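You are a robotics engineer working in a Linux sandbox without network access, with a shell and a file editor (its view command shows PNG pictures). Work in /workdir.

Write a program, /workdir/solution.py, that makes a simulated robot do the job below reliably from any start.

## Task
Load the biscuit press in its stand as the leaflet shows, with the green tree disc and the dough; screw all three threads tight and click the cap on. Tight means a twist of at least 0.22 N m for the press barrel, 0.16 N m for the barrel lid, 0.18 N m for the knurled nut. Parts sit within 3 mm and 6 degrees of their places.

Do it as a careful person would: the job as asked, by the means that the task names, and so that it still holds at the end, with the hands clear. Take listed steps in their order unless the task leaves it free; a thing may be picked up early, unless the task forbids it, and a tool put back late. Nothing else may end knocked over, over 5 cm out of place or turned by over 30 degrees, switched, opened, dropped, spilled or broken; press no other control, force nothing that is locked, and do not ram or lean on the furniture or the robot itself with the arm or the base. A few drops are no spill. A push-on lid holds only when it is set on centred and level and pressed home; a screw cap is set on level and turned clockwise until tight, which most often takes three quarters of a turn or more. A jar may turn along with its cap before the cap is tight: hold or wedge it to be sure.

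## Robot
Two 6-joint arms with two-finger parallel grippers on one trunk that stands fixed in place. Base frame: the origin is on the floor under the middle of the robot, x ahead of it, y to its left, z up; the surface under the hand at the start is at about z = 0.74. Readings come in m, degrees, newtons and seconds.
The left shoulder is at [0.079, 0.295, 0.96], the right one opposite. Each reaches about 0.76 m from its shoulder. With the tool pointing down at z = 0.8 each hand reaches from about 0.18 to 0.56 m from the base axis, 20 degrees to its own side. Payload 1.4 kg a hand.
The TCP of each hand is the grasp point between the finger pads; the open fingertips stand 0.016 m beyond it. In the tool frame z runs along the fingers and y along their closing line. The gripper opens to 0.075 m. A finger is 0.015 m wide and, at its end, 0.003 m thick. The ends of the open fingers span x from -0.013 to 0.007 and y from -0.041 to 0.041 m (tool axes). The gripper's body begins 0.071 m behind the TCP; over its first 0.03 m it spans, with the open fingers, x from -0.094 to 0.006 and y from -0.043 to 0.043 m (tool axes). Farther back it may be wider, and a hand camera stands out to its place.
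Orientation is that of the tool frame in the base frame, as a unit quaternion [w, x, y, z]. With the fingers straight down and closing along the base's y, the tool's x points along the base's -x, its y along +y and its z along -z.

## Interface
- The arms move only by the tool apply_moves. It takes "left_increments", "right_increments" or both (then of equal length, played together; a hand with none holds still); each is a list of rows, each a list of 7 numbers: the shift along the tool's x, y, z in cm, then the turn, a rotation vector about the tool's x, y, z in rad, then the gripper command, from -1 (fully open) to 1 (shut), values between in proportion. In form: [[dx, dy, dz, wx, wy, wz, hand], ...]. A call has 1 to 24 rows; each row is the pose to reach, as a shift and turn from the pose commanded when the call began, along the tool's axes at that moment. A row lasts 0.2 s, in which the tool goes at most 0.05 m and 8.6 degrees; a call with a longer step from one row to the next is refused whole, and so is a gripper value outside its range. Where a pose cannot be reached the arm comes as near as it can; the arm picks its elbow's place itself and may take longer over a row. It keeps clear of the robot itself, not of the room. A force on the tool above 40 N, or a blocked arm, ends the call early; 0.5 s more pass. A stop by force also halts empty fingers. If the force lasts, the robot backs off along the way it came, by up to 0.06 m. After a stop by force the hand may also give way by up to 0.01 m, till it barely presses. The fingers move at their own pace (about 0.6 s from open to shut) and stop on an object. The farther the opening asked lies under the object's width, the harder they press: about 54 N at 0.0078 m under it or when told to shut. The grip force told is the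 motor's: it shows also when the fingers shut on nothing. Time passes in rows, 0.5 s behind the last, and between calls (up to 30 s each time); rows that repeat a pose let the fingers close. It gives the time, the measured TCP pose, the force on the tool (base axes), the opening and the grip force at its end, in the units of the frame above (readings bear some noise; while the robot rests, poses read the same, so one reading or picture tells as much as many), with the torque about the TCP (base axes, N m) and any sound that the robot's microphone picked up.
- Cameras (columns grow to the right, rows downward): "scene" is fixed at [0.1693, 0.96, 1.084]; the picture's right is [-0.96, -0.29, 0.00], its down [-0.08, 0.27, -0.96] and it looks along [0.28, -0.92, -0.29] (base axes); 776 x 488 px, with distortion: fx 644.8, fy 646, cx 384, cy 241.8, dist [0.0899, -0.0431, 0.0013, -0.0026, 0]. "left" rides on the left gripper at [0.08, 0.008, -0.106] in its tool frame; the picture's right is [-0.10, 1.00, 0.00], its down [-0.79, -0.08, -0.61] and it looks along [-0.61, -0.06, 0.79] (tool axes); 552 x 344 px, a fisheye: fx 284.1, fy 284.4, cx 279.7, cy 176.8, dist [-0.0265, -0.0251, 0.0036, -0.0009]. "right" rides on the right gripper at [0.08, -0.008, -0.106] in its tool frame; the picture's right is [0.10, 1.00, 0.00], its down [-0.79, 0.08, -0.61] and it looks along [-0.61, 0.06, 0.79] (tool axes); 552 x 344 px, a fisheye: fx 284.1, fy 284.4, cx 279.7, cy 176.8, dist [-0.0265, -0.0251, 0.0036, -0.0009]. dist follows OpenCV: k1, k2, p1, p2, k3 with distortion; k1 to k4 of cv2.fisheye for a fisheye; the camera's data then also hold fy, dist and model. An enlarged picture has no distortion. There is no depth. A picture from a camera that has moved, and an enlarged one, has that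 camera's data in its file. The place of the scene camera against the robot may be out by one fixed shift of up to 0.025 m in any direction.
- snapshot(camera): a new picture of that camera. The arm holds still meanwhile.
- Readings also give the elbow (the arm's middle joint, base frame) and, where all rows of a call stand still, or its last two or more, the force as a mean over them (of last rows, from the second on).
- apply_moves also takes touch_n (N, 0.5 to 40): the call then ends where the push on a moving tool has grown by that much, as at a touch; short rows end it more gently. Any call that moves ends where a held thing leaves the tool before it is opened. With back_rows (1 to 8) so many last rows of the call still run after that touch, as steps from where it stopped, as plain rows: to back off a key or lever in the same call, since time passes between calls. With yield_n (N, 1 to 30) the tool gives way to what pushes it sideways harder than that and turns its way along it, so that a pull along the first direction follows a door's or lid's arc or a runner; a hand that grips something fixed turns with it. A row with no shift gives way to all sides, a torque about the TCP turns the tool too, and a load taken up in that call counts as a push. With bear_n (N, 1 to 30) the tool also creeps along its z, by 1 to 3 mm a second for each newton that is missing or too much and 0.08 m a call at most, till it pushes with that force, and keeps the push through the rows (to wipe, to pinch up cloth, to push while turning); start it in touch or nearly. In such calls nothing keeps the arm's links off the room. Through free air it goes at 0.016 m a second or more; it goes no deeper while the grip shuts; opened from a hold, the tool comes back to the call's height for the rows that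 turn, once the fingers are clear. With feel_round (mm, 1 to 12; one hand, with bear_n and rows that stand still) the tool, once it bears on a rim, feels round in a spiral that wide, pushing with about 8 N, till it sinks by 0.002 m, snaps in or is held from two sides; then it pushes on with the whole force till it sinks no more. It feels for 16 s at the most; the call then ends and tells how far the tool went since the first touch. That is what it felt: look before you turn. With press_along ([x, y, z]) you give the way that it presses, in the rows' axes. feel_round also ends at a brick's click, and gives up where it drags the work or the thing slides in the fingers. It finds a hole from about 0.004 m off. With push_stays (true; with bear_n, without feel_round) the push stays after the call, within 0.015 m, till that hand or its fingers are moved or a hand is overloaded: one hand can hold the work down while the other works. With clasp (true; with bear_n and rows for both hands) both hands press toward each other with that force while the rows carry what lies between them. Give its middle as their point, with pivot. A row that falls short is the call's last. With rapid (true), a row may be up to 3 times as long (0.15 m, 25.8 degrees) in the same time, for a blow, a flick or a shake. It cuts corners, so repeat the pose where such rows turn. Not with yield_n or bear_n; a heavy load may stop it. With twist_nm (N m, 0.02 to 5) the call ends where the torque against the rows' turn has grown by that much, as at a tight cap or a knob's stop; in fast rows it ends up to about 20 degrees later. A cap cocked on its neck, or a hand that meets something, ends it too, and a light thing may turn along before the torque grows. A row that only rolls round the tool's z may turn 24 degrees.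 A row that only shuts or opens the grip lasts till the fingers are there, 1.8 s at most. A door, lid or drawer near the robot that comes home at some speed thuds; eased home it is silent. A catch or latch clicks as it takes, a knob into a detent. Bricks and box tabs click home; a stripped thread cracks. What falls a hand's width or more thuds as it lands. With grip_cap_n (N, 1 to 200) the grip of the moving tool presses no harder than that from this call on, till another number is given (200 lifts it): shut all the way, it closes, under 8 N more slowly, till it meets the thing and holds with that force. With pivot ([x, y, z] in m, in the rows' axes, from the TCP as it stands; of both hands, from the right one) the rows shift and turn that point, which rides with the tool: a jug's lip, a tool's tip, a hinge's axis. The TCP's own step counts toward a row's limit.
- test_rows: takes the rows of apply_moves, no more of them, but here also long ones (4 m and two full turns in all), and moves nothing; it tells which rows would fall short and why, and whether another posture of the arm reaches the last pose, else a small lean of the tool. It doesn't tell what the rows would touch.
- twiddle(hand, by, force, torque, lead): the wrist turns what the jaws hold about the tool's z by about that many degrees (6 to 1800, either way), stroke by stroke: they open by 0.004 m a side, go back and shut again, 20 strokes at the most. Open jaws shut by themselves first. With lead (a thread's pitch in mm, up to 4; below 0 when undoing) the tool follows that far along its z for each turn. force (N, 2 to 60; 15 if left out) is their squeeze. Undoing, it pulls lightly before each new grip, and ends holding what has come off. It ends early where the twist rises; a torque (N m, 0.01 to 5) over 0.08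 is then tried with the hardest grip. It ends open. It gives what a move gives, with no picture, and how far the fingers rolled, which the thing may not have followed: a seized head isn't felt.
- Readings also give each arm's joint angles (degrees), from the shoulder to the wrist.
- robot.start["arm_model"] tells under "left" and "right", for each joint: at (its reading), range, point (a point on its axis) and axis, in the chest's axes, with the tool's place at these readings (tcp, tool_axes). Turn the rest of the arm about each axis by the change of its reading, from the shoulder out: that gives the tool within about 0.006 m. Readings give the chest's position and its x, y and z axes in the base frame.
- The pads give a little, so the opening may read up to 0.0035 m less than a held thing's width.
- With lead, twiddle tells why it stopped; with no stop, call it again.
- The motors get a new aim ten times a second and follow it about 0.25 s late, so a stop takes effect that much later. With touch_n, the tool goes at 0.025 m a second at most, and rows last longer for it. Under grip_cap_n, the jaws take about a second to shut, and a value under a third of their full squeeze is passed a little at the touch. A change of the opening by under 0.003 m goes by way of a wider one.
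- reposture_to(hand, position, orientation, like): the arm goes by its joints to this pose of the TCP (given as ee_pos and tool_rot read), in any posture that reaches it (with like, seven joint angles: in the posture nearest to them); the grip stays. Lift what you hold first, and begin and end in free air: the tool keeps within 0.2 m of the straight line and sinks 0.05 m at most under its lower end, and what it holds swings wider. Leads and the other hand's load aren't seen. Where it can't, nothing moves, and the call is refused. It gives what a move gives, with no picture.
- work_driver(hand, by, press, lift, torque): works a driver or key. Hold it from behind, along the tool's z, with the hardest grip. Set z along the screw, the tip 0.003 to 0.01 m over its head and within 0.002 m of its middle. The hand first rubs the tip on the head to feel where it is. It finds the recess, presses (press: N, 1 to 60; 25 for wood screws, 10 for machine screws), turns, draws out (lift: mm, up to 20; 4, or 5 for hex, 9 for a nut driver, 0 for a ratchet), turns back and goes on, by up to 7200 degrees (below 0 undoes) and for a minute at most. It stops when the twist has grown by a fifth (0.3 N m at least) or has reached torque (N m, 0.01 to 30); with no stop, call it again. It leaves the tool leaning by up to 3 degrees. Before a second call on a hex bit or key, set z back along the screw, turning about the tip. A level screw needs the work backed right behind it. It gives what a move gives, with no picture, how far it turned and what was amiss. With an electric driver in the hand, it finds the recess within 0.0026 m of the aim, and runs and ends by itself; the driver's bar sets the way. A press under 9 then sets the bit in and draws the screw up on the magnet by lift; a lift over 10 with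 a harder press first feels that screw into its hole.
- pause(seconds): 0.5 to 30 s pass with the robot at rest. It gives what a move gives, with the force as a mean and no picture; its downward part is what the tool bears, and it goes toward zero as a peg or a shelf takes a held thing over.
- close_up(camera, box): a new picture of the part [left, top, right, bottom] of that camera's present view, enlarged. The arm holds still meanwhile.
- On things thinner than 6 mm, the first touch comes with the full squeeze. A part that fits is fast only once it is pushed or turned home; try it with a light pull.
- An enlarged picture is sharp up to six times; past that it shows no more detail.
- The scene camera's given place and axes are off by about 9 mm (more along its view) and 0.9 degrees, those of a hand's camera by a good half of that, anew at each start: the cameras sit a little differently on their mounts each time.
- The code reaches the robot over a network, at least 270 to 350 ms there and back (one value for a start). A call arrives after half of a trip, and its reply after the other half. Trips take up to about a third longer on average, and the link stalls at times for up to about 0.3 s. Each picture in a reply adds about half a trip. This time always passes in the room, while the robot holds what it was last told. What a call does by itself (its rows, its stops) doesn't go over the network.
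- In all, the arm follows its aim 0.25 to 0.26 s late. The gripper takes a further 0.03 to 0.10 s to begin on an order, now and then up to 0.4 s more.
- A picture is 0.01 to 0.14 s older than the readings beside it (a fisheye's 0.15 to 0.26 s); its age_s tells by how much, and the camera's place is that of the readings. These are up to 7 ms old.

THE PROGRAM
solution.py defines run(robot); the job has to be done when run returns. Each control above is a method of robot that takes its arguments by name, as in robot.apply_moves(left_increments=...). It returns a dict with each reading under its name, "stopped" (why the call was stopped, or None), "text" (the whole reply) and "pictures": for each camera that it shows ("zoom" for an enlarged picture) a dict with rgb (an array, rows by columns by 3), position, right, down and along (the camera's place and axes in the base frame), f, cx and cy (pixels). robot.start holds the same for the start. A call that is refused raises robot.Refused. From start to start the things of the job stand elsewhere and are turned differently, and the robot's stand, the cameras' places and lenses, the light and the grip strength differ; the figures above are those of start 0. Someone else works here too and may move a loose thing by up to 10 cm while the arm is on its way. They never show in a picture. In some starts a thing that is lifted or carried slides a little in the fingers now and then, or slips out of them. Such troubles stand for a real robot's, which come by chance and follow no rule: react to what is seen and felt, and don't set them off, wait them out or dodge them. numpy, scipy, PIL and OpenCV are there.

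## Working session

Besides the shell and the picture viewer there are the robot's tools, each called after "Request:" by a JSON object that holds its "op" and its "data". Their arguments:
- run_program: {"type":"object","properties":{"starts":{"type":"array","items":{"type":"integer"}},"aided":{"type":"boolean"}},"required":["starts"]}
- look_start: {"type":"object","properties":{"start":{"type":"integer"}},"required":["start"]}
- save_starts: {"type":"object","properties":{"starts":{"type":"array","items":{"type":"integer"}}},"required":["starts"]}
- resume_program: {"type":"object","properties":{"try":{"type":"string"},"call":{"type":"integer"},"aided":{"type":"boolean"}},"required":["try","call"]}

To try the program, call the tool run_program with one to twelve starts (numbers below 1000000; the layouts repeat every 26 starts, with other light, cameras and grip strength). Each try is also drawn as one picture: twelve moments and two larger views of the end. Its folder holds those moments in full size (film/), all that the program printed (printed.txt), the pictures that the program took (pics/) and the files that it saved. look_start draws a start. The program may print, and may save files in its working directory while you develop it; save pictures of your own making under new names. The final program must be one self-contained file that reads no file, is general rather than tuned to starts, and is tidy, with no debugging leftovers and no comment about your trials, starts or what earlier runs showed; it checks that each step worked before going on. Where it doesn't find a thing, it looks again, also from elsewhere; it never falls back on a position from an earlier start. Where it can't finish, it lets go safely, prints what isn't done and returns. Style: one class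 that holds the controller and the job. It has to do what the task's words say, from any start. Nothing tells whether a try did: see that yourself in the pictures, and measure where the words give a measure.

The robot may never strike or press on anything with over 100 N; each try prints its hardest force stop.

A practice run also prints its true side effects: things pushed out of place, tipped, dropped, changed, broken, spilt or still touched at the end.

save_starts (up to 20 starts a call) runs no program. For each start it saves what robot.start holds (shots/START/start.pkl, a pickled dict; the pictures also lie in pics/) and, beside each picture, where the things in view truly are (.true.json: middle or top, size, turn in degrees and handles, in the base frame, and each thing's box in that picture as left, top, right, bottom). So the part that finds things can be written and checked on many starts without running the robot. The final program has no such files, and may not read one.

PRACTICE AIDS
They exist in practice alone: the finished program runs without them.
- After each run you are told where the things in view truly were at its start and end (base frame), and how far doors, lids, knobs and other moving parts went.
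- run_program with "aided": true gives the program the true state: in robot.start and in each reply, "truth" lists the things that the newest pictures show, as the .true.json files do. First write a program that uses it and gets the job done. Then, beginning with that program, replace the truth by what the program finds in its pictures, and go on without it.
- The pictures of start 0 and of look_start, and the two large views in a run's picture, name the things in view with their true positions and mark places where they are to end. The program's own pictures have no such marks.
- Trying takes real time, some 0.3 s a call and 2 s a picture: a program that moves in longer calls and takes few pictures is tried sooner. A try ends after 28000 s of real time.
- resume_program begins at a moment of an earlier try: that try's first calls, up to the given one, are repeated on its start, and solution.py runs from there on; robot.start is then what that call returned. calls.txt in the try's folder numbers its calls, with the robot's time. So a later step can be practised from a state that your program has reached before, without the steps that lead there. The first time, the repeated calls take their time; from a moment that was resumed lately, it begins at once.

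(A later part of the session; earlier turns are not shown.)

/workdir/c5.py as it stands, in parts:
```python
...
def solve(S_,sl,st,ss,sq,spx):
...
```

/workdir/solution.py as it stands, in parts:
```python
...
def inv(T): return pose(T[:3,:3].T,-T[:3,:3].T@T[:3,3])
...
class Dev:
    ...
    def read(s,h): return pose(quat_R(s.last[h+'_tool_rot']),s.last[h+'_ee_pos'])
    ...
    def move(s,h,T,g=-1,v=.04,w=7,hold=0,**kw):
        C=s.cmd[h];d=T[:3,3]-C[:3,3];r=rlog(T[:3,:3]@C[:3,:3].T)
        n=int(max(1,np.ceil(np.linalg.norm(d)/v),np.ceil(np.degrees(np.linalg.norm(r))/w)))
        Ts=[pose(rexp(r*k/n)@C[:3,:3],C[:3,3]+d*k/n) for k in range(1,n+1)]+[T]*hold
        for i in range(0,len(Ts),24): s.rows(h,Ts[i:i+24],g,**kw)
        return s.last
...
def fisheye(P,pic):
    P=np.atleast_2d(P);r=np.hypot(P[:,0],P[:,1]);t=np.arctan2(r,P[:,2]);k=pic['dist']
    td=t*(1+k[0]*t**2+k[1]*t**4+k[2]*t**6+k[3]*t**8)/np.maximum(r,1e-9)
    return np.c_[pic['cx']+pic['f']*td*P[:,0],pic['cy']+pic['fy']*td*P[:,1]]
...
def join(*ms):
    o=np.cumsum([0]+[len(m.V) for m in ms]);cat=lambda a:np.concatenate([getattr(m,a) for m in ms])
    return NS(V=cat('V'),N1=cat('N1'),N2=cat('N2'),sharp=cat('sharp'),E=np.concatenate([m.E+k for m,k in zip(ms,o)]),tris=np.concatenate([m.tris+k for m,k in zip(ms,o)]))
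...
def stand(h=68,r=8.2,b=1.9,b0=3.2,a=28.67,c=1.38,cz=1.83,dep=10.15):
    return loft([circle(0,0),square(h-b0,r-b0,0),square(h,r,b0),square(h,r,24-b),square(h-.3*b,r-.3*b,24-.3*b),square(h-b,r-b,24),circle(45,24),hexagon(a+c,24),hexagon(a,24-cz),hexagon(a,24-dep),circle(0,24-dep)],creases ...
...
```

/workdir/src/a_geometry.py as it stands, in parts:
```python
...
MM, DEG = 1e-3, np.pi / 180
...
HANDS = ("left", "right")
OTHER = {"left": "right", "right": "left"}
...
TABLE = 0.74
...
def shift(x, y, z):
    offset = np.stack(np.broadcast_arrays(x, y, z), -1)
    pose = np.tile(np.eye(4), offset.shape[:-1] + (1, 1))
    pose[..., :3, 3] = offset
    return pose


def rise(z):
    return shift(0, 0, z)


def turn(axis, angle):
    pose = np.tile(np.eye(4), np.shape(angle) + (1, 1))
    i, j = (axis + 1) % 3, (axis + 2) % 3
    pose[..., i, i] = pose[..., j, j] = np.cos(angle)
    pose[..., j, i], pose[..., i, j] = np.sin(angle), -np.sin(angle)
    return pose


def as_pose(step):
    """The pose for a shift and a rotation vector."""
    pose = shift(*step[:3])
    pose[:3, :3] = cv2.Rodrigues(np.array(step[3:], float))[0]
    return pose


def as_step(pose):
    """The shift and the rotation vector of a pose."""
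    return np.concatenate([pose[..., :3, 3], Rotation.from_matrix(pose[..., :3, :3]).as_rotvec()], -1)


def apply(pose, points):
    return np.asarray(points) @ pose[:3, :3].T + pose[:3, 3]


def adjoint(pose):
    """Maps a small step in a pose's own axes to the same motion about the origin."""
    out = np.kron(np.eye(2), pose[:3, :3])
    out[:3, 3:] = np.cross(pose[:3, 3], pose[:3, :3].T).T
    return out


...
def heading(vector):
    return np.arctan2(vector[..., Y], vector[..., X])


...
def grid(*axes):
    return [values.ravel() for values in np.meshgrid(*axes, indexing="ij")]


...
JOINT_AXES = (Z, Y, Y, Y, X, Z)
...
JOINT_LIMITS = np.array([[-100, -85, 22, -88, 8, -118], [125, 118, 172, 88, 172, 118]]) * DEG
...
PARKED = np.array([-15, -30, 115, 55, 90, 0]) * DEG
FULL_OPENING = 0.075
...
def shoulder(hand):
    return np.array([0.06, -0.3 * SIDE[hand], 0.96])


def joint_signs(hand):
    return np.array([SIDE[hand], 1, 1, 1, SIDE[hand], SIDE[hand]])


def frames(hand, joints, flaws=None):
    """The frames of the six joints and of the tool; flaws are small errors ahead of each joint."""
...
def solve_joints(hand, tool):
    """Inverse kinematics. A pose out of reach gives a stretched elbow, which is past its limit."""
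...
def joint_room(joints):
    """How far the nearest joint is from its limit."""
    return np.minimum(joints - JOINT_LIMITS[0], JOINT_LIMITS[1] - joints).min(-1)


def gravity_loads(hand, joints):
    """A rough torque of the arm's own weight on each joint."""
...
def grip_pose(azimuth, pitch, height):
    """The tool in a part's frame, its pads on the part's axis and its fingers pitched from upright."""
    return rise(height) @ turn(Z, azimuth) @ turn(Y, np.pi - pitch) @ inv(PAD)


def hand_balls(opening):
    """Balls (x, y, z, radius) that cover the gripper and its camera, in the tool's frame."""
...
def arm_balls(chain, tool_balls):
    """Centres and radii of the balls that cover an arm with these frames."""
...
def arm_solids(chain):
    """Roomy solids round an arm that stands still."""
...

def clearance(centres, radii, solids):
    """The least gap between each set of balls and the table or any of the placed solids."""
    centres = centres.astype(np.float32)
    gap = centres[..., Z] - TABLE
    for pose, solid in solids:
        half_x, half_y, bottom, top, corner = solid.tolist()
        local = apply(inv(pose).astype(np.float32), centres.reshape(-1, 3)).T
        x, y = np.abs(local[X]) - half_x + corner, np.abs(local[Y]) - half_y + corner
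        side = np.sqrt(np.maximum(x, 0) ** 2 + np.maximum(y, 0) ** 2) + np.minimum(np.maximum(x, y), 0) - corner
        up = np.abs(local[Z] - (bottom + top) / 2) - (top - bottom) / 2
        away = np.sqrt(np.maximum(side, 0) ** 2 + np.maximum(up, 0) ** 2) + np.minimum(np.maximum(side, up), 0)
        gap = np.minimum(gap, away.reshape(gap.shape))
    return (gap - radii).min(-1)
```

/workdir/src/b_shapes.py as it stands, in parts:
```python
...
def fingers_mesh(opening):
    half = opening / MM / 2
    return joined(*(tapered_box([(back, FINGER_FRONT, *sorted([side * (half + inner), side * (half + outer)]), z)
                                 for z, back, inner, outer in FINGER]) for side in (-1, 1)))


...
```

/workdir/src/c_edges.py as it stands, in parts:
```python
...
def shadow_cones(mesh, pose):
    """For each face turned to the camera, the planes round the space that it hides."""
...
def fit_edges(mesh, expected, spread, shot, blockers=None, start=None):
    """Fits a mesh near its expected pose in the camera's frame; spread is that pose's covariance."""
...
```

```bash
cd /workdir && cat > src/e_state.py <<'EOF'
# ---------------------------------------------------------------------------------------- the job

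FRICTION = np.array([0.25, 0.5, 0.38, 0.33, 0.28, 0.33]) * DEG
PLAY = 0.06 * DEG


def doubts(across, along, tilt, spin=0.01):
    """Standard deviations of a pose, given in mm and degrees."""
    return np.array([across * MM, across * MM, along * MM, tilt * DEG, tilt * DEG, spin * DEG])


def part(width, grip, pitches, entry, release, seat, period=0, sides=(0,)):
    """How a part is held and where it goes. Heights are in mm: the grip's above the part's foot,
    the others are those of that foot above the table. A period of 0 degrees means round."""
    azimuths = np.add.outer(np.arange(0, 360, period or 10), sides).ravel() * DEG
    return Record(width=width * MM, grip=grip * MM, pitches=np.array(pitches) * DEG, entry=entry * MM,
                  release=release * MM, seat=seat * MM, period=period * DEG, azimuths=azimuths)


PARTS = {
    "ring": part(56, 15, (35, 45, 25, 50, 15, 5), 24, 18.5, 14, period=60),
    "disc": part(45, 9, (35, 45, 25, 52, 15, 5), 32, 32.5, 18),
    "barrel": part(44.6, 50, (50, 58, 42, 66, 34), 32, 26, 23),
    "dough": part(36, 57, (45, 55, 35, 65, 25), 113, 68, 23),
    "plunger": part(10, 75, (55, 65, 45, 75, 35), 113, 89, 88),
    "lid": part(17.6, 27, (52, 56, 48), 223, 104, 101),
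    "bar": part(37.8, 11, (48, 51, 44), 223, 118, 116, period=180, sides=(-25, -12, 0, 12, 25)),
    "nut": part(32.4, 11, (48, 51, 44), 223, 130, 125),
    "cap": part(38, 19, (45, 52, 38), 223, 208, 208),
}


class PressLoader:
    def __init__(self, robot):
        self.robot, self.reply = robot, robot.start
        self.value, self.parent, self.slot = {}, {}, {}
        self.spread = np.zeros((0, 0))
        self.things, self.arms = [], {}
        self.random = np.random.default_rng(0)
        for hand in HANDS:
            lens, tool = robot.start["pictures"][hand], self.read_tool(hand)
            mount = inv(tool) @ self.read_camera(lens)
            self.arms[hand] = Record(lens=lens, mount=mount, command=tool, joints=solve_joints(hand, tool),
                                     bias=np.zeros(6), jaw=-1.0)
            for i, axis in enumerate(JOINT_AXES):
                doubt = doubts(0.7, 0.7, 0.2, 0.2)
                doubt[3 + axis] = (1.2 if i < 3 else 3.5) * DEG
                self.assume((hand, i), np.eye(4), doubt)
            self.assume((hand, "camera"), mount, doubts(4, 4, 0.4, 0.4), hand)
            self.assume((hand, "sag"), np.array([0, 3, 3, 30, 20, 0]) * DEG / 100,
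                        np.array([1, 4, 4, 12, 12, 10]) * DEG / 100)
            self.assume((hand, "play"), np.zeros(6), np.full(6, PLAY))

    # ------------------------------------------------------------------------------- readings

    def read_tool(self, hand):
        pose = shift(*self.reply[hand + "_ee_pos"])
        pose[:3, :3] = Rotation.from_quat(np.roll(self.reply[hand + "_tool_rot"], -1)).as_matrix()
        return pose

    @staticmethod
    def read_camera(picture):
        pose = shift(*picture["position"])
        pose[:3, :3] = Rotation.from_matrix(np.c_[picture["right"], picture["down"], picture["along"]]).as_matrix()
        return pose

    def opening(self, hand):
        return self.reply[hand + "_grip_width"]

    def note_tool(self, hand, tool):
        """Takes in a reading of the tool; the joints' play is forgotten as they move."""
        arm, joints = self.arms[hand], solve_joints(hand, tool)
        kept, slot = np.exp(-np.abs(joints - arm.joints).max() / (8 * DEG)), self.slot[hand, "play"]
        self.value[hand, "play"] *= kept
        self.spread[slot] *= kept
        self.spread[:, slot] *= kept
        self.loosen((hand, "play"), np.full(6, PLAY * np.sqrt(1 - kept ** 2)))
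        arm.joints = joints

    # ----------------------------------------------------------------------------- the filter

    def assume(self, name, value, doubt, parent=None):
        """Starts a pose, or a vector of six, anew."""
        if name not in self.slot:
            self.slot[name] = slice(len(self.spread), len(self.spread) + 6)
            self.spread = np.pad(self.spread, (0, 6))
        if name in SOLIDS and name not in self.things:
            self.things.append(name)
        self.value[name], self.parent[name] = value, parent
        self.spread[self.slot[name]] = self.spread[:, self.slot[name]] = 0
        self.loosen(name, doubt)

    def loosen(self, name, doubt):
        self.spread[self.slot[name], self.slot[name]] += np.diag(doubt ** 2)

    def true_frames(self, hand, joints):
        give = self.value[hand, "sag"] * gravity_loads(hand, joints) + self.value[hand, "play"]
        return frames(hand, joints + give, [self.value[hand, i] for i in range(6)])

    def joints_for(self, hand, tool):
        """The joint readings at which the tool truly has this pose."""
        joints = wanted = solve_joints(hand, tool)
        for _ in range(4):
            joints = joints + wanted - solve_joints(hand, self.true_frames(hand, joints)[6])
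        return joints

    def locate(self, name):
        """A pose in the base frame, and how it moves with the filter's state."""
        slopes = np.zeros((6, len(self.spread)))
        if name is None:
            return np.eye(4), slopes
        if name in HANDS:
            joints = self.arms[name].joints
            chain, screws = self.true_frames(name, joints), slopes[:, self.slot[name, "play"]]
            for i, (axis, sign) in enumerate(zip(JOINT_AXES, joint_signs(name))):
                slopes[:, self.slot[name, i]] = motion = adjoint(chain[i])
                screws[:, i] = sign * motion[:, 3 + axis]
            slopes[:, self.slot[name, "sag"]] = screws * gravity_loads(name, joints)
            return chain[6], slopes
        pose, slopes = self.locate(self.parent[name])
        pose = pose @ self.value[name]
        slopes[:, self.slot[name]] = adjoint(pose)
        return pose, slopes

    def pose(self, name):
        return self.locate(name)[0]

    def middle(self, name):
        return apply(self.pose(name), [0, 0, HEIGHT[name] / 2])

    def relative(self, origin, name):
        """A pose in another's frame, and how it steps in its own axes with the filter's state."""
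        (base, base_slopes), (pose, slopes) = self.locate(origin), self.locate(name)
        return inv(base) @ pose, adjoint(inv(pose)) @ (slopes - base_slopes)

    def attach(self, name, parent, doubt):
        """From now on the thing moves with a hand, with the stand or (None) not at all."""
        self.value[name], slopes = self.relative(parent, name)
        self.parent[name] = parent
        self.spread[self.slot[name]] = slopes @ self.spread
        self.spread[:, self.slot[name]] = self.spread @ slopes.T
        self.loosen(name, doubt)

    def learn(self, slopes, spread, step, information):
        """Updates the state from a pose that had this spread and was then refined by this step."""
        gain = np.linalg.solve(spread, slopes @ self.spread).T
        self.spread -= gain @ (spread - inv(inv(spread) + information)) @ gain.T
        self.spread = (self.spread + self.spread.T) / 2
        for name, value in self.value.items():
            change = gain[self.slot[name]] @ step
            self.value[name] = value + change if value.ndim == 1 else value @ as_pose(change)

EOF
cat > src/f_seeing.py <<'EOF'
    # --------------------------------------------------------------------------------- seeing

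    def close_up(self, hand, box):
        picture = self.robot.close_up(camera=hand, box=[int(edge) for edge in box])["pictures"]["zoom"]
        tool = self.read_camera(picture) @ inv(self.arms[hand].mount)
        self.note_tool(hand, tool)
        return Record(hand=hand, tool=tool, rgb=picture["rgb"], focal=picture["f"], maps={},
                      centre=np.array([picture["cx"], picture["cy"]]) - 0.5,
                      image=cv2.GaussianBlur(picture["rgb"].astype(np.float32), (0, 0), 0.7),
                      fingers={side: fingers_mesh(self.opening(side)) for side in HANDS})

    def snap(self, hand, point, radius):
        """A close-up of a ball round a point."""
        lens = self.arms[hand].lens
        local = apply(inv(self.pose((hand, "camera"))), point)
        half = np.clip(lens["f"] * radius / norm(local), 46, 165)
        middle = np.clip(fisheye(local, lens), half, np.array(lens["rgb"].shape[1::-1]) - 1 - half)
        return self.close_up(hand, [*middle - half, *middle + half])

    def blockers(self, shot, name, pose):
        """The shadows of all that may hide a thing at this pose in the camera's frame."""
        eye = inv(self.pose((shot.hand, "camera")))
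        meshes = []
        for hand in HANDS:
            tool = eye @ self.pose(hand)
            meshes += [(PALM, tool)] + [(shot.fingers[hand], tool)] * (hand != name)
        if name not in HANDS:
            target = apply(pose, [0, 0, HEIGHT[name] / 2])
            for other in self.things:
                if other != name and other in MESHES:
                    place = eye @ self.pose(other)
                    middle = apply(place, [0, 0, HEIGHT[other] / 2])
                    if norm(middle - target * norm(middle) / norm(target)) < RADIUS[name] + RADIUS[other]:
                        meshes.append((MESHES[other], place))
        return np.concatenate([shadow_cones(*mesh) for mesh in meshes], 1)

    def match(self, shot, name):
        """Fits a thing, or a hand's fingers, where the filter expects it in a shot."""
        pose, slopes = self.relative((shot.hand, "camera"), name)
        ray = inv(pose)[:3, 3]
        spread = slopes @ self.spread @ slopes.T + np.diag(doubts(0.15, 0.2, 0.2, 0.2) ** 2)
        spread[:3, :3] += np.outer(ray, ray) * (0.002 if name in ("stand", *HANDS) else 0.008) ** 2
        mesh = shot.fingers[name] if name in HANDS else MESHES[name]
        fit = fit_edges(mesh, pose, spread, shot, self.blockers(shot, name, pose))
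        fit.slopes, fit.spread = slopes, spread
        return fit

    def observe(self, shot, name):
        """Learns from a thing in a shot, and tells whether it was seen where it was expected."""
        fit = self.match(shot, name)
        seen = fit.score > 0.4 and fit.surprise < 40
        if seen:
            self.learn(fit.slopes, fit.spread, fit.step, fit.information)
        return seen

    def look(self, hand, names, point=None, radius=None):
        """Takes a close-up, by default of the last thing named, and gives the names of those seen."""
        if point is None:
            point, radius = self.middle(names[-1]), RADIUS[names[-1]] + 0.025
        shot = self.snap(hand, point, radius)
        return [name for name in names if self.observe(shot, name)]

    def viewpoints(self, hand, point, distances, elevations, ignore=(), rolls=(0,)):
        """Postures from which a hand's camera has a point in plain view between the open fingers."""
        swing, distance, elevation, roll, nod = grid(np.arange(-70, 71, 14) * DEG, distances,
                                                     np.array(elevations) * DEG, np.array(rolls) * DEG,
                                                     np.array([6, 18]) * DEG)
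        azimuth = heading(point - shoulder(hand)) + swing
        mount = self.value[hand, "camera"]
        squint = np.arctan2(-mount[X, Z], mount[Z, Z]) - nod
        eye = shift(*point) @ turn(Z, azimuth) @ turn(Y, np.pi / 2 + elevation) @ rise(-distance)
        joints = self.joints_for(hand, eye @ turn(Z, roll) @ turn(Y, squint) @ shift(*-mount[:3, 3]))
        k = np.flatnonzero(joint_room(joints) > 4 * DEG)
        k = k[self.gaps(hand, joints[k]).min(-1) > 0.03]
        sight = point + (eye[k, None, :3, 3] - point) * np.linspace(0.25, 0.9, 12)[:, None]
        free = clearance(sight, 0, self.obstacles(hand, ignore))[:, 1:].min(-1)
        return Record(joints=joints[k], azimuth=azimuth[k], swing=swing[k], elevation=elevation[k],
                      distance=distance[k], roll=roll[k], blocked=np.clip(1 - free / 0.025, 0, 3))

    def view(self, hand, point, distance, elevation, swing=0, roll=0, ignore=()):
        """Brings a camera as near as it can to looking at a point in the given way (in degrees)."""
        views = self.viewpoints(hand, point, distance + np.array([0, 0.05, 0.12, 0.2]), range(15, 76, 12), ignore,
                                sorted({0, roll}))
        cost = (np.abs(views.swing - swing * DEG) + np.abs(views.elevation - elevation * DEG) + views.blocked
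                + np.abs(views.roll - roll * DEG) + 4 * views.distance)
        return any(self.travel(hand, views.joints[k]) for k in np.argsort(cost)[:3])

    def calibrate_fingers(self, hand):
        """Finds how the camera sits on the hand from the fingers' outlines."""
        for opening in (0.03, 0.055):
            self.set_jaws(hand, opening)
            self.look(hand, [hand], apply(self.pose(hand), [0, 0, -0.02]), 0.055)
        self.set_jaws(hand, FULL_OPENING)

    def calibrate_arm(self, hand):
        """Finds an arm's errors from several views of the stand."""
        for style in ((0.33, 45, 0, 0), (0.3, 40, 35, -30), (0.28, 65, 0, 30), (0.3, 40, -35, 30), (0.28, 25, 0, -20)):
            if self.view(hand, self.middle("stand"), *style, ignore=["stand"]):
                self.look(hand, ["stand"])

EOF
cat > src/h_moving.py <<'EOF'
    # --------------------------------------------------------------------------------- moving

    def send(self, hand, aims, **options):
        """Sends the tool through these commanded poses; false if the call was stopped on the way."""
        arm = self.arms[hand]
        for first in range(0, len(aims), 24):
            batch = aims[first:first + 24]
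            rows = np.c_[as_step(inv(arm.command) @ batch) * [100, 100, 100, 1, 1, 1], [arm.jaw] * len(batch)]
            self.reply = self.robot.apply_moves(**{hand + "_increments": rows.round(6).tolist()}, **options)
            self.note_tool(hand, self.read_tool(hand))
            arm.command = batch[-1]
            if self.reply["stopped"]:
                arm.command = frames(hand, arm.joints + arm.bias)[6]
                return False
        return True

    def stay(self, hand, rows=1, **options):
        return self.send(hand, np.array([self.arms[hand].command] * rows), **options)

    def set_jaws(self, hand, opening):
        self.arms[hand].jaw = float(np.clip(1 - 2 * opening / FULL_OPENING, -1, 1))
        self.stay(hand, 2)

    def drive(self, hand, path, **options):
        """Follows a row of joint readings, each joint led by as much as its friction holds it back."""
        arm = self.arms[hand]
        lead = FRICTION * np.clip(np.diff(np.r_[[arm.joints], path], axis=0) / (0.04 * DEG), -1, 1)
        return self.send(hand, frames(hand, path + arm.bias + lead)[6], **options)

    def glide(self, hand, goal, pace=0.012, **options):
        """Moves the tool straight to a true pose, by about so much each row."""
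        start = self.pose(hand)
        step = as_step(inv(start) @ goal)
        rows = int(max(norm(step[:3]), 0.2 * norm(step[3:])) / pace) + 1
        poses = np.array([start @ as_pose(step * (k + 1) / rows) for k in range(rows)])
        return self.drive(hand, self.joints_for(hand, poses), **options)

    def settle(self, hand, goal, within=0.4 * MM):
        """Nudges the free tool until it rests at a true pose."""
        arm, joints = self.arms[hand], self.joints_for(hand, goal)
        for _ in range(8):
            lag = solve_joints(hand, arm.command) - arm.joints
            arm.bias = np.clip(arm.bias, lag - FRICTION, lag + FRICTION)
            miss = as_step(inv(goal) @ self.pose(hand))
            if norm(miss[:3]) < within and norm(miss[3:]) < 20 * within:
                break
            self.drive(hand, joints[None])

    def held(self, hand):
        return [name for name in self.things if self.parent[name] == hand]

    def obstacles(self, hand, ignore=()):
        other = OTHER[hand]
        names = [name for name in self.things if name not in ignore and self.parent[name] != hand]
        solids = [(self.pose(name), solid) for name in names for solid in SOLIDS[name]]
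        return solids + ROBOT_BODY + arm_solids(self.true_frames(other, self.arms[other].joints))

    def gaps(self, hand, joints, opening=FULL_OPENING, solids=None):
        """For each posture, the gaps that the arm and its load leave to the table and the obstacles."""
        balls = hand_balls(opening)
        for name in self.held(hand) if solids is None else ():
            points = apply(self.value[name], MESHES[name].edges[::14, 0])
            balls = np.r_[balls, np.c_[points, np.zeros(len(points))]]
        return clearance(*arm_balls(self.true_frames(hand, joints), balls), solids or self.obstacles(hand))

    def route(self, hand, stops):
        """Rows of joint readings through some postures, each row short enough for the arm."""
        path = []
        for start, end in zip(stops, stops[1:]):
            tools = frames(hand, np.linspace(start, end, 9))[6]
            steps = 8 * as_step(inv(tools[:-1]) @ tools[1:])
            rows = max(norm(steps[:, :3], axis=1).max() / 0.03, norm(steps[:, 3:], axis=1).max() / (5.8 * DEG))
            path += list(np.linspace(start, end, int(rows) + 2)[1:])
        return np.array(path)

    def travel(self, hand, goal):
        """Goes through free air to a posture; false if there is no way."""
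        start = self.arms[hand].joints
        up, back = np.array([0, -1, 0, 1, 0, 0]) * DEG, np.array([0, -2, 1.3, 0.7, 0, 0]) * DEG
        detours = [[]] + [vias for lift in (6 * up, 6 * back, 14 * up, 14 * back, 26 * up)
                          for vias in ([start + lift], [goal + lift], [start + lift, goal + lift])]
        detours += [[np.r_[start[0], PARKED[1:]], np.r_[goal[0], PARKED[1:]]]]
        detours += [[(start + goal) / 2 + 12 * back + self.random.normal(0, 20 * DEG, 6)] for _ in range(30)]
        opening, best = self.opening(hand), (np.inf, None)
        ends = self.gaps(hand, np.array([start, goal]), opening)
        for tried, vias in enumerate(detours):
            path = self.route(hand, [start, *(np.clip(via, *JOINT_LIMITS) for via in vias), goal])
            fine = np.linspace(np.r_[[start], path[:-1]], path, 2, endpoint=False, axis=1).reshape(-1, 6)
            gained = np.arange(len(fine))[:, None] * 1.5 * MM
            wanted = np.minimum(np.minimum(ends[0] + gained, ends[1] + gained[::-1]) - 3 * MM, 0.03)
            gaps = self.gaps(hand, fine, opening)
            lack = max((wanted - gaps).max(), 0)
            if (gaps > np.minimum(wanted - 3 * MM, 5 * MM)).all() and lack < best[0]:
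                best = lack, path
            if best[0] <= tried * 0.5 * MM:
                break
        if best[1] is not None:
            self.drive(hand, best[1])
        return best[1] is not None

EOF
python3 - <<'EOF'
s=open('/workdir/src/a_geometry.py').read()
a=s.index('def clearance');s=s[:a]+'''def clearance(centres, radii, solids):
    """For each set of balls, its gap to the table and to each of the placed solids."""
    gaps = [(centres[..., Z] - TABLE - radii).min(-1)]
    points = centres.reshape(-1, 3).T.astype(np.float32)
    for pose, solid in solids:
        half_x, half_y, bottom, top, corner = solid.tolist()
        into = inv(pose).astype(np.float32)
        x, y, z = into[:3, :3] @ points + into[:3, 3:]
        x, y = np.abs(x) - half_x + corner, np.abs(y) - half_y + corner
        side = np.sqrt(np.maximum(x, 0) ** 2 + np.maximum(y, 0) ** 2) + np.minimum(np.maximum(x, y), 0) - corner
        up = np.abs(z - (bottom + top) / 2) - (top - bottom) / 2
        away = np.sqrt(np.maximum(side, 0) ** 2 + np.maximum(up, 0) ** 2) + np.minimum(np.maximum(side, up), 0)
        gaps.append((away.reshape(centres.shape[:-1]) - radii).min(-1))
    return np.stack(gaps, -1)


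'''
open('/workdir/src/a_geometry.py','w').write(s)
EOF
cat > src/j_job.py <<'EOF'
    def load(self):
        pass


def run(robot):
    PressLoader(robot).load()
EOF
cat > src/dev.py <<'EOF'


# ======================= development only =======================
import sys, time, pickle, traceback, os, glob
np.set_printoptions(suppress=True, linewidth=220, precision=2)
TRUE = {'filling stand': 'stand', 'disc ring': 'ring', 'tree disc': 'disc', 'chilled dough roll': 'dough', 'press plunger': 'plunger',
        'finger bar': 'bar', 'press barrel': 'barrel', 'barrel lid': 'lid', 'knurled nut': 'nut', 'push cap': 'cap', 'heart disc': 'heart',
        'star disc': 'star', 'dough coaster': 'coaster', 'biscuit press leaflet': 'leaflet'}
U = np.r_[[1e3] * 3, [1 / DEG] * 3]
def true_pose(t):
    n = TRUE[t['name']]
    return shift(*t['centre']) @ turn(Z, t['yaw'] * DEG) @ turn(Y, t['tilt'] * DEG) @ rise(-HEIGHT[n] / 2)

class Spy:
    def __init__(s, robot):
        s.r = robot; s.start = robot.start; s.Refused = robot.Refused; s.n = 0; s.truth = {}; s.rows = []; s.real = 0; s.take(robot.start); s.pics = 0
    def take(s, r):
        for t in r.get('truth') or []:
            if t['name'] in TRUE: s.truth[TRUE[t['name']]] = t
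    def __getattr__(s, name):
        def call(**kw):
            t0 = time.time(); r = getattr(s.r, name)(**kw); s.real += time.time() - t0; s.n += 1; s.take(r); s.pics += name == 'close_up'
            extra = [l for l in r['text'].split('\n') if not l.startswith(('left_', 'right_', 'time:', 'chest '))]
            if name != 'close_up' and (extra or r['stopped']): print('   #%d' % s.n, name, '|'.join(extra), '' if not r['stopped'] or r['stopped'] in r['text'] else r['stopped'])
            return r
        return call

class Dev(PressLoader):
    verbose = False
    def __init__(self, robot):
        super().__init__(Spy(robot)); os.makedirs('d', exist_ok=True)
    def send(self, hand, aims, **o):
        q0 = self.arms[hand].joints; ok = super().send(hand, aims, **o); a = self.arms[hand]
        self.robot.rows.append(dict(n=self.robot.n, hand=hand, q0=q0, aims=solve_joints(hand, aims), q=a.joints, o=o, by=sys._getframe(2).f_code.co_name, reply={k: v for k, v in self.reply.items() if k not in ('text', 'pictures', 'truth')}))
        if self.verbose or o or not ok:
            print('   #%d' % self.robot.n, hand, len(aims), o, 'p', self.pose(hand)[:3, 3] * 1e3, 'lag', (aims[-1] - self.read_tool(hand))[:3, 3] * 1e3, 'F', self.reply[hand + '_force'], 'M', self.reply[hand + '_ft_torque'], 'w', self.opening(hand), self.reply[hand + '_grip_force'])
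        return ok
    def close_up(self, hand, box):
        shot = super().close_up(hand, box); shot.n = self.robot.n; return shot
    def match(self, shot, name, *a, **k):
        fit = super().match(shot, name, *a, **k); self.fit = fit; return fit
    def observe(self, shot, name, *a, **k):
        ok = super().observe(shot, name, *a, **k); f = self.fit; t = self.robot.truth.get(name)
        e = '' if t is None or name in HANDS else 'err %s' % ((self.middle(name) - t['centre']) * 1e3).round(1)
        print('   #%d' % shot.n, shot.hand[0], 'sees' if ok else 'MISS', name, 'n', len(f.line.points), 'score %.2f' % f.score, *(('sur %.1f' % f.surprise, (f.step * U).round(1)) if f.score else ()), e)
        if not hasattr(shot, 'fits'): shot.fits = {}
        shot.fits[name] = dict(pose=f.pose, ok=ok, score=f.score, pixels=f.line.pixels, w=getattr(f, 'weights', np.zeros(len(f.line.pixels))))
        self.keep(shot)
        return ok
    def keep(self, shot):
        if not os.path.exists('d/%04d.png' % shot.n): cv2.imwrite('d/%04d.png' % shot.n, shot.rgb[..., ::-1])
        pickle.dump(dict(hand=shot.hand, tool=shot.tool, focal=shot.focal, centre=shot.centre, fits=getattr(shot, 'fits', {}), camera=self.pose((shot.hand, 'camera')),
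                         poses={n: self.pose(n) for n in self.things + list(HANDS)}, parent={n: self.parent[n] for n in self.things}, opening={h: self.opening(h) for h in HANDS}, truth=dict(self.robot.truth)), open('d/%04d.pkl' % shot.n, 'wb'))
    def save(self, tag):
        print('== checkpoint', tag, 'call', self.robot.n, 'time', self.reply['time'], 'real %.0f' % (time.time() - T0))
        pickle.dump((self.robot.n, {k: v for k, v in vars(self).items() if k not in ('robot', 'fit')}), open('state_%s.pkl' % tag, 'wb'))
    def restore(self, path):
        self.robot.n, d = pickle.load(open(path, 'rb')); vars(self).update(d)
    def from_truth(self):
        for n, t in self.robot.truth.items():
            if n not in self.things: self.assume(n, true_pose(t), doubts(5, 0.3, 0.1, 3 if n in ('stand', 'ring', 'bar') else .01))

T0 = time.time()
def run(robot):
    global T0
    T0 = time.time(); out = sys.stdout; sys.stdout = open('log.txt', 'w', buffering=1); d = Dev(robot)
    try: experiment(d)
    except Exception: traceback.print_exc(file=sys.stdout); print(traceback.format_exc()[-500:], file=out)
    pickle.dump(d.robot.rows, open('rows.pkl', 'wb'))
    print('calls', d.robot.n, 'pics', d.robot.pics, 'real %.0f' % (time.time() - T0), 'in calls %.0f' % d.robot.real, getattr(d, 'verdict', ''), file=out); sys.stdout = out

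EOF
cat > exp.py <<'EOF'
def experiment(d):
    d.from_truth()
    for h in HANDS:
        d.travel(h, PARKED)
    for h in HANDS:
        d.calibrate_fingers(h); d.calibrate_arm(h)
        print(h, [ (as_step(d.value[h,i])[3+a]/DEG).round(2) for i,a in enumerate(JOINT_AXES)], as_step(inv(d.arms[h].mount)@d.value[h,'camera'])*U, d.value[h,'sag']/DEG)
        S=d.middle('stand')
        for k in range(6):
            goal=shift(*S)@grip_pose(heading(S-shoulder(h))+(k%3-1)*.4,50*DEG,.15)
            d.travel(h,d.joints_for(h,rise(.03)@goal)); d.glide(h,goal); n=d.robot.n; e0=(d.pose(h)-goal)[:3,3]*1e3; d.settle(h,goal)
            print('settle',e0,d.robot.n-n,(d.pose(h)-goal)[:3,3]*1e3)
            goal=shift(*d.random.normal(0,.001,3))@goal; n=d.robot.n; d.settle(h,goal)
            print(' nudge',d.robot.n-n,(d.pose(h)-goal)[:3,3]*1e3)
            goal=rise(-.006)@goal; d.glide(h,goal,pace=.001); print(' down',(d.pose(h)-goal)[:3,3]*1e3)
        d.travel(h, PARKED)
EOF
cat > build.sh <<'EOF'
#!/bin/sh
# build.sh        -> dev build (src/[a-z]_*.py + src/dev.py + exp.py);  build.sh final -> final program
cd /workdir
if [ "$1" = final ]; then cat src/[a-z]_*.py > solution.py; else cat src/[a-z]_*.py src/dev.py ${1:-exp.py} > solution.py; fi
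python3 -m py_compile solution.py
EOF
chmod +x build.sh; ./build.sh
```

```text
(no output)
```

Request:
{"op": "run_program", "data": {"starts": [0,7], "aided": true}}

```text
start 0: the program ran to its end; ended at 319 s after 243 calls; force stops 0; side effects: none; picture: runs/009_start0/film.png
truly, at the start (base frame, m): filling stand middle [0.421, 0.078, 0.752], turned 164.0 degrees; disc ring middle [0.31, 0.33, 0.749], turned -86.0 degrees; tree disc middle [0.523, 0.338, 0.76], turned -80.0 degrees; chilled dough roll middle [0.489, 0.523, 0.772], turned -20.0 degrees; press plunger middle [0.366, -0.205, 0.807], turned -42.0 degrees; finger bar middle [0.523, -0.134, 0.744], turned -121.0 degrees; press barrel middle [0.377, 0.243, 0.785], turned -148.0 degrees; barrel lid middle [0.592, 0.155, 0.757], turned -73.0 degrees; knurled nut middle [0.287, -0.14, 0.746], turned -178.0 degrees; push cap middle [0.37, -0.078, 0.753], turned -21.0 degrees; heart disc middle [0.536, 0.261, 0.76], turned -80.0 degrees; disc rest middle [0.523, 0.338, 0.749], turned -80.0 degrees; star disc middle [0.51, 0.415, 0.76], turned -80.0 degrees; dough coaster middle [0.35, 0.475, 0.743], turned -90.0 degrees
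truly, at the end (base frame, m): filling stand middle [0.421, 0.078, 0.752], turned 164.0 degrees; disc ring middle [0.31, 0.33, 0.749], turned -86.0 degrees; tree disc middle [0.523, 0.338, 0.76], turned -80.0 degrees; chilled dough roll middle [0.489, 0.523, 0.772], turned -20.0 degrees; press plunger middle [0.366, -0.205, 0.807], turned -42.0 degrees; finger bar middle [0.523, -0.134, 0.744], turned -121.0 degrees; press barrel middle [0.377, 0.243, 0.785], turned -148.0 degrees; barrel lid middle [0.592, 0.155, 0.757], turned -73.0 degrees; knurled nut middle [0.287, -0.14, 0.746], turned -178.0 degrees; push cap middle [0.37, -0.078, 0.753], turned -21.0 degrees; dough coaster middle [0.35, 0.475, 0.743], turned -90.0 degrees; star disc middle [0.51, 0.415, 0.76], turned -80.0 degrees; disc rest middle [0.523, 0.338, 0.749], turned -80.0 degrees; heart disc middle [0.536, 0.261, 0.76], turned -80.0 degrees
calls 243 pics 14 real 139 in calls 137

start 7: the program ran to its end; ended at 348 s after 262 calls; force stops 0; side effects: none; picture: runs/009_start7/film.png
truly, at the start (base frame, m): filling stand middle [0.507, -0.034, 0.752], turned -169.0 degrees; disc ring middle [0.339, 0.126, 0.749], turned -148.0 degrees; tree disc middle [0.561, 0.291, 0.76], turned -78.0 degrees; chilled dough roll middle [0.353, 0.26, 0.772], turned 164.0 degrees; press plunger middle [0.434, -0.419, 0.807], turned -153.0 degrees; finger bar middle [0.452, -0.184, 0.744], turned 5.0 degrees; press barrel middle [0.541, 0.109, 0.785], turned -98.0 degrees; barrel lid middle [0.574, -0.233, 0.757], turned -82.0 degrees; knurled nut middle [0.312, -0.179, 0.746], turned -142.0 degrees; push cap middle [0.321, -0.269, 0.753], turned -146.0 degrees; heart disc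 middle [0.578, 0.215, 0.76], turned -78.0 degrees; dough coaster middle [0.4, 0.375, 0.743], turned -90.0 degrees; disc rest middle [0.561, 0.291, 0.749], turned -78.0 degrees; star disc middle [0.545, 0.367, 0.76], turned -78.0 degrees
truly, at the end (base frame, m): filling stand middle [0.507, -0.034, 0.752], turned -169.0 degrees; disc ring middle [0.339, 0.126, 0.749], turned -148.0 degrees; tree disc middle [0.561, 0.291, 0.76], turned -78.0 degrees; chilled dough roll middle [0.353, 0.26, 0.772], turned 164.0 degrees; press plunger middle [0.434, -0.419, 0.807], turned -153.0 degrees; finger bar middle [0.452, -0.184, 0.744], turned 5.0 degrees; press barrel middle [0.541, 0.109, 0.785], turned -98.0 degrees; barrel lid middle [0.574, -0.233, 0.757], turned -82.0 degrees; knurled nut middle [0.312, -0.179, 0.746], turned -142.0 degrees; push cap middle [0.321, -0.269, 0.753], turned -146.0 degrees; dough coaster middle [0.4, 0.375, 0.743], turned -90.0 degrees; star disc middle [0.545, 0.367, 0.76], turned -78.0 degrees; disc rest middle [0.561, 0.291, 0.749], turned -78.0 degrees; heart disc middle [0.578, 0.215, 0.76], turned -78.0 degrees
calls 262 pics 14 real 150 in calls 148
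```

```bash
cd /workdir && cat runs/009_start0/log.txt | head -70; grep -v -e settle -e nudge -e down runs/009_start7/log.txt | head -40
```

```text
   #1 apply_moves left joints allow a turn about the tool's z of: [130.0, -130.0] 
   #2 apply_moves right joints allow a turn about the tool's z of: [130.0, -130.0] 
   #3 apply_moves left joints allow a turn about the tool's z of: [130.0, -130.0] 
   #4 l sees left n 155 score 0.75 sur 2.5 [-2.9 -0.7  4.2  0.2 -0.3  0. ] 
   #5 apply_moves left joints allow a turn about the tool's z of: [130.0, -130.0] 
   #6 l sees left n 147 score 0.78 sur 3.7 [-0.6 -0.1  1.2  0.1 -0.1  0. ] 
   #7 apply_moves left joints allow a turn about the tool's z of: [130.0, -130.0] 
   #8 apply_moves left joints allow a turn about the tool's z of: [120.0, -120.0] 
   #9 l sees stand n 233 score 0.84 sur 0.3 [ 0.2  9.2 -0.   1.7 -0.2 -0.3] err [ 0.5  0.3 -0. ]
   #10 apply_moves left joints allow a turn about the tool's z of: [200.0, -40.0] 
   #11 l sees stand n 223 score 0.78 sur 2.2 [-0.1  1.6  0.4  0.2  0.4  0.1] err [-1.1  0.9 -0. ]
   #12 apply_moves left joints allow a turn about the tool's z of: [100.0, -140.0] 
   #13 l sees stand n 242 score 0.71 sur 0.9 [ 0.3  0.4 -0.3  0.2 -0.2 -0.2] err [-1.4  1.2 -0. ]
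   #14 apply_moves left joints allow a turn about the tool's z of: [40.0, -200.0] 
   #15 l sees stand n 234 score 0.79 sur 3.2 [-0.1 -1.7 -1.2 -0.  -0.1  0.2] err [-2.2  1.8 -0. ]
   #16 apply_moves left joints allow a turn about the tool's z of: [140.0, -110.0] 
   #17 l sees stand n 233 score 0.82 sur 1.6 [ 0.2  1.  -0.1  0.   0.1 -0. ] err [-1.6  1.1 -0. ]
left [np.float64(0.02), np.float64(-0.23), np.float64(0.15), np.float64(0.57), np.float64(-1.1), np.float64(0.8)] [-0.12  1.04 -5.94  0.23  0.25  0.12] [0.   0.03 0.03 0.31 0.19 0.  ]
   #18 apply_moves left joints allow a turn about the tool's z of: [100.0, -140.0] 
   #19 apply_moves left joints allow a turn about the tool's z of: [100.0, -140.0] 
   #20 apply_moves left joints allow a turn about the tool's z of: [100.0, -140.0] 
   #21 apply_moves left joints allow a turn about the tool's z of: [100.0, -140.0] 
   #22 apply_moves left joints allow a turn about the tool's z of: [100.0, -140.0] 
   #23 apply_moves left joints allow a turn about the tool's z of: [100.0, -140.0] 
   #24 apply_moves left joints allow a turn about the tool's z of: [100.0, -140.0] 
   #25 apply_moves left joints allow a turn about the tool's z of: [100.0, -140.0] 
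   #26 apply_moves left joints allow a turn about the tool's z of: [100.0, -140.0] 
   #27 apply_moves left joints allow a turn about the tool's z of: [100.0, -140.0] 
settle [-0.24  0.62  0.13] 8 [-0.24  0.61 -0.37]
   #28 apply_moves left joints allow a turn about the tool's z of: [100.0, -140.0] 
   #29 apply_moves left joints allow a turn about the tool's z of: [100.0, -140.0] 
   #30 apply_moves left joints allow a turn about the tool's z of: [100.0, -140.0] 
   #31 apply_moves left joints allow a turn about the tool's z of: [100.0, -140.0] 
   #32 apply_moves left joints allow a turn about the tool's z of: [100.0, -140.0] 
   #33 apply_moves left joints allow a turn about the tool's z of: [100.0, -140.0] 
   #34 apply_moves left joints allow a turn about the tool's z of: [100.0, -140.0] 
   #35 apply_moves left joints allow a turn about the tool's z of: [100.0, -140.0] 
 nudge 8 [-0.59 -0.71 -0.25]
   #36 apply_moves left joints allow a turn about the tool's z of: [100.0, -140.0] 
 down [-0.49 -0.33  0.76]
   #37 apply_moves left joints allow a turn about the tool's z of: [120.0, -120.0] 
   #38 apply_moves left joints allow a turn about the tool's z of: [120.0, -120.0] 
   #39 apply_moves left joints allow a turn about the tool's z of: [120.0, -120.0] 
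   #40 apply_moves left joints allow a turn about the tool's z of: [120.0, -120.0] 
   #41 apply_moves left joints allow a turn about the tool's z of: [120.0, -120.0] 
   #42 apply_moves left joints allow a turn about the tool's z of: [120.0, -120.0] 
   #43 apply_moves left joints allow a turn about the tool's z of: [120.0, -120.0] 
   #44 apply_moves left joints allow a turn about the tool's z of: [120.0, -120.0] 
   #45 apply_moves left joints allow a turn about the tool's z of: [120.0, -120.0] 
   #46 apply_moves left joints allow a turn about the tool's z of: [120.0, -120.0] 
settle [-1.67  1.19 -1.36] 8 [-1.01 -2.42  0.97]
   #47 apply_moves left joints allow a turn about the tool's z of: [120.0, -120.0] 
   #48 apply_moves left joints allow a turn about the tool's z of: [120.0, -120.0] 
   #49 apply_moves left joints allow a turn about the tool's z of: [120.0, -120.0] 
   #50 apply_moves left joints allow a turn about the tool's z of: [120.0, -120.0] 
   #51 apply_moves left joints allow a turn about the tool's z of: [120.0, -120.0] 
   #52 apply_moves left joints allow a turn about the tool's z of: [120.0, -120.0] 
   #53 apply_moves left joints allow a turn about the tool's z of: [120.0, -120.0] 
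 nudge 7 [-0.15 -0.11  0.19]
   #54 apply_moves left joints allow a turn about the tool's z of: [120.0, -120.0] 
 down [ 0.24 -0.49 -0.07]
   #55 apply_moves left joints allow a turn about the tool's z of: [140.0, -90.0] 
   #56 apply_moves left joints allow a turn about the tool's z of: [140.0, -100.0] 
   #57 apply_moves left joints allow a turn about the tool's z of: [140.0, -90.0] 
   #58 apply_moves left joints allow a turn about the tool's z of: [140.0, -100.0] 
   #59 apply_moves left joints allow a turn about the tool's z of: [140.0, -90.0] 
   #60 apply_moves left joints allow a turn about the tool's z of: [140.0, -100.0] 
   #61 apply_moves left joints allow a turn about the tool's z of: [140.0, -90.0] 
   #62 apply_moves left joints allow a turn about the tool's z of: [140.0, -100.0] 
   #63 apply_moves left joints allow a turn about the tool's z of: [140.0, -100.0] 
   #1 apply_moves left joints allow a turn about the tool's z of: [130.0, -130.0] 
   #2 apply_moves right joints allow a turn about the tool's z of: [130.0, -130.0] 
   #3 apply_moves left joints allow a turn about the tool's z of: [130.0, -130.0] 
   #4 l sees left n 140 score 0.65 sur 6.3 [-9.2 -3.1  1.3  0.3 -0.4 -0.1] 
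   #5 apply_moves left joints allow a turn about the tool's z of: [130.0, -130.0] 
   #6 l sees left n 151 score 0.64 sur 0.6 [ 0.1  0.  -0.   0.1 -0.2  0. ] 
   #7 apply_moves left joints allow a turn about the tool's z of: [130.0, -130.0] 
   #8 apply_moves left joints allow a turn about the tool's z of: [120.0, -120.0] 
   #9 l sees stand n 241 score 0.74 sur 5.5 [-3.8 27.5 12.3  3.8  2.5  0.6] err [-6.9  2.6 -0. ]
   #10 apply_moves left joints allow a turn about the tool's z of: [200.0, -40.0] 
   #11 l sees stand n 237 score 0.77 sur 3.2 [0.7 0.8 2.8 0.4 0.2 0.2] err [-8.3  3.5  0. ]
   #12 apply_moves left joints allow a turn about the tool's z of: [100.0, -140.0] 
   #13 l sees stand n 234 score 0.53 sur 2.8 [ 0.7  1.1 -0.5  0.3 -0.3 -0.2] err [-8.8  3.8  0. ]
   #14 apply_moves left joints allow a turn about the tool's z of: [40.0, -190.0] 
   #15 l sees stand n 233 score 0.76 sur 2.8 [-2.9 -0.5  1.3  0.1  0.5  0.3] err [-10.5   5.2   0. ]
   #16 apply_moves left joints allow a turn about the tool's z of: [130.0, -100.0] 
   #17 l sees stand n 229 score 0.70 sur 3.1 [ 1.4  1.   0.1 -0.1  0.1 -0. ] err [-10.    4.6   0. ]
left [np.float64(1.03), np.float64(0.55), np.float64(0.0), np.float64(4.4), np.float64(0.01), np.float64(0.81)] [ 1.85 -5.56 -6.57  0.48  0.12  0.19] [0.   0.01 0.03 0.32 0.17 0.  ]
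   #18 apply_moves left joints allow a turn about the tool's z of: [100.0, -140.0] 
   #19 apply_moves left joints allow a turn about the tool's z of: [100.0, -140.0] 
   #20 apply_moves left joints allow a turn about the tool's z of: [100.0, -140.0] 
   #21 apply_moves left joints allow a turn about the tool's z of: [100.0, -140.0] 
   #22 apply_moves left joints allow a turn about the tool's z of: [100.0, -140.0] 
   #23 apply_moves left joints allow a turn about the tool's z of: [100.0, -140.0] 
   #24 apply_moves left joints allow a turn about the tool's z of: [100.0, -140.0] 
   #25 apply_moves left joints allow a turn about the tool's z of: [100.0, -140.0] 
   #26 apply_moves left joints allow a turn about the tool's z of: [100.0, -140.0] 
   #27 apply_moves left joints allow a turn about the tool's z of: [100.0, -140.0] 
   #28 apply_moves left joints allow a turn about the tool's z of: [100.0, -140.0] 
   #29 apply_moves left joints allow a turn about the tool's z of: [100.0, -140.0] 
   #30 apply_moves left joints allow a turn about the tool's z of: [100.0, -140.0] 
   #31 apply_moves left joints allow a turn about the tool's z of: [100.0, -140.0] 
   #32 apply_moves left joints allow a turn about the tool's z of: [100.0, -140.0] 
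   #33 apply_moves left joints allow a turn about the tool's z of: [100.0, -140.0] 
   #34 apply_moves left joints allow a turn about the tool's z of: [100.0, -140.0] 
   #35 apply_moves left joints allow a turn about the tool's z of: [100.0, -140.0] 
   #36 apply_moves left joints allow a turn about the tool's z of: [100.0, -140.0] 
   #37 apply_moves left joints allow a turn about the tool's z of: [120.0, -120.0] 
   #38 apply_moves left joints allow a turn about the tool's z of: [120.0, -120.0] 
   #39 apply_moves left joints allow a turn about the tool's z of: [120.0, -110.0] 
```

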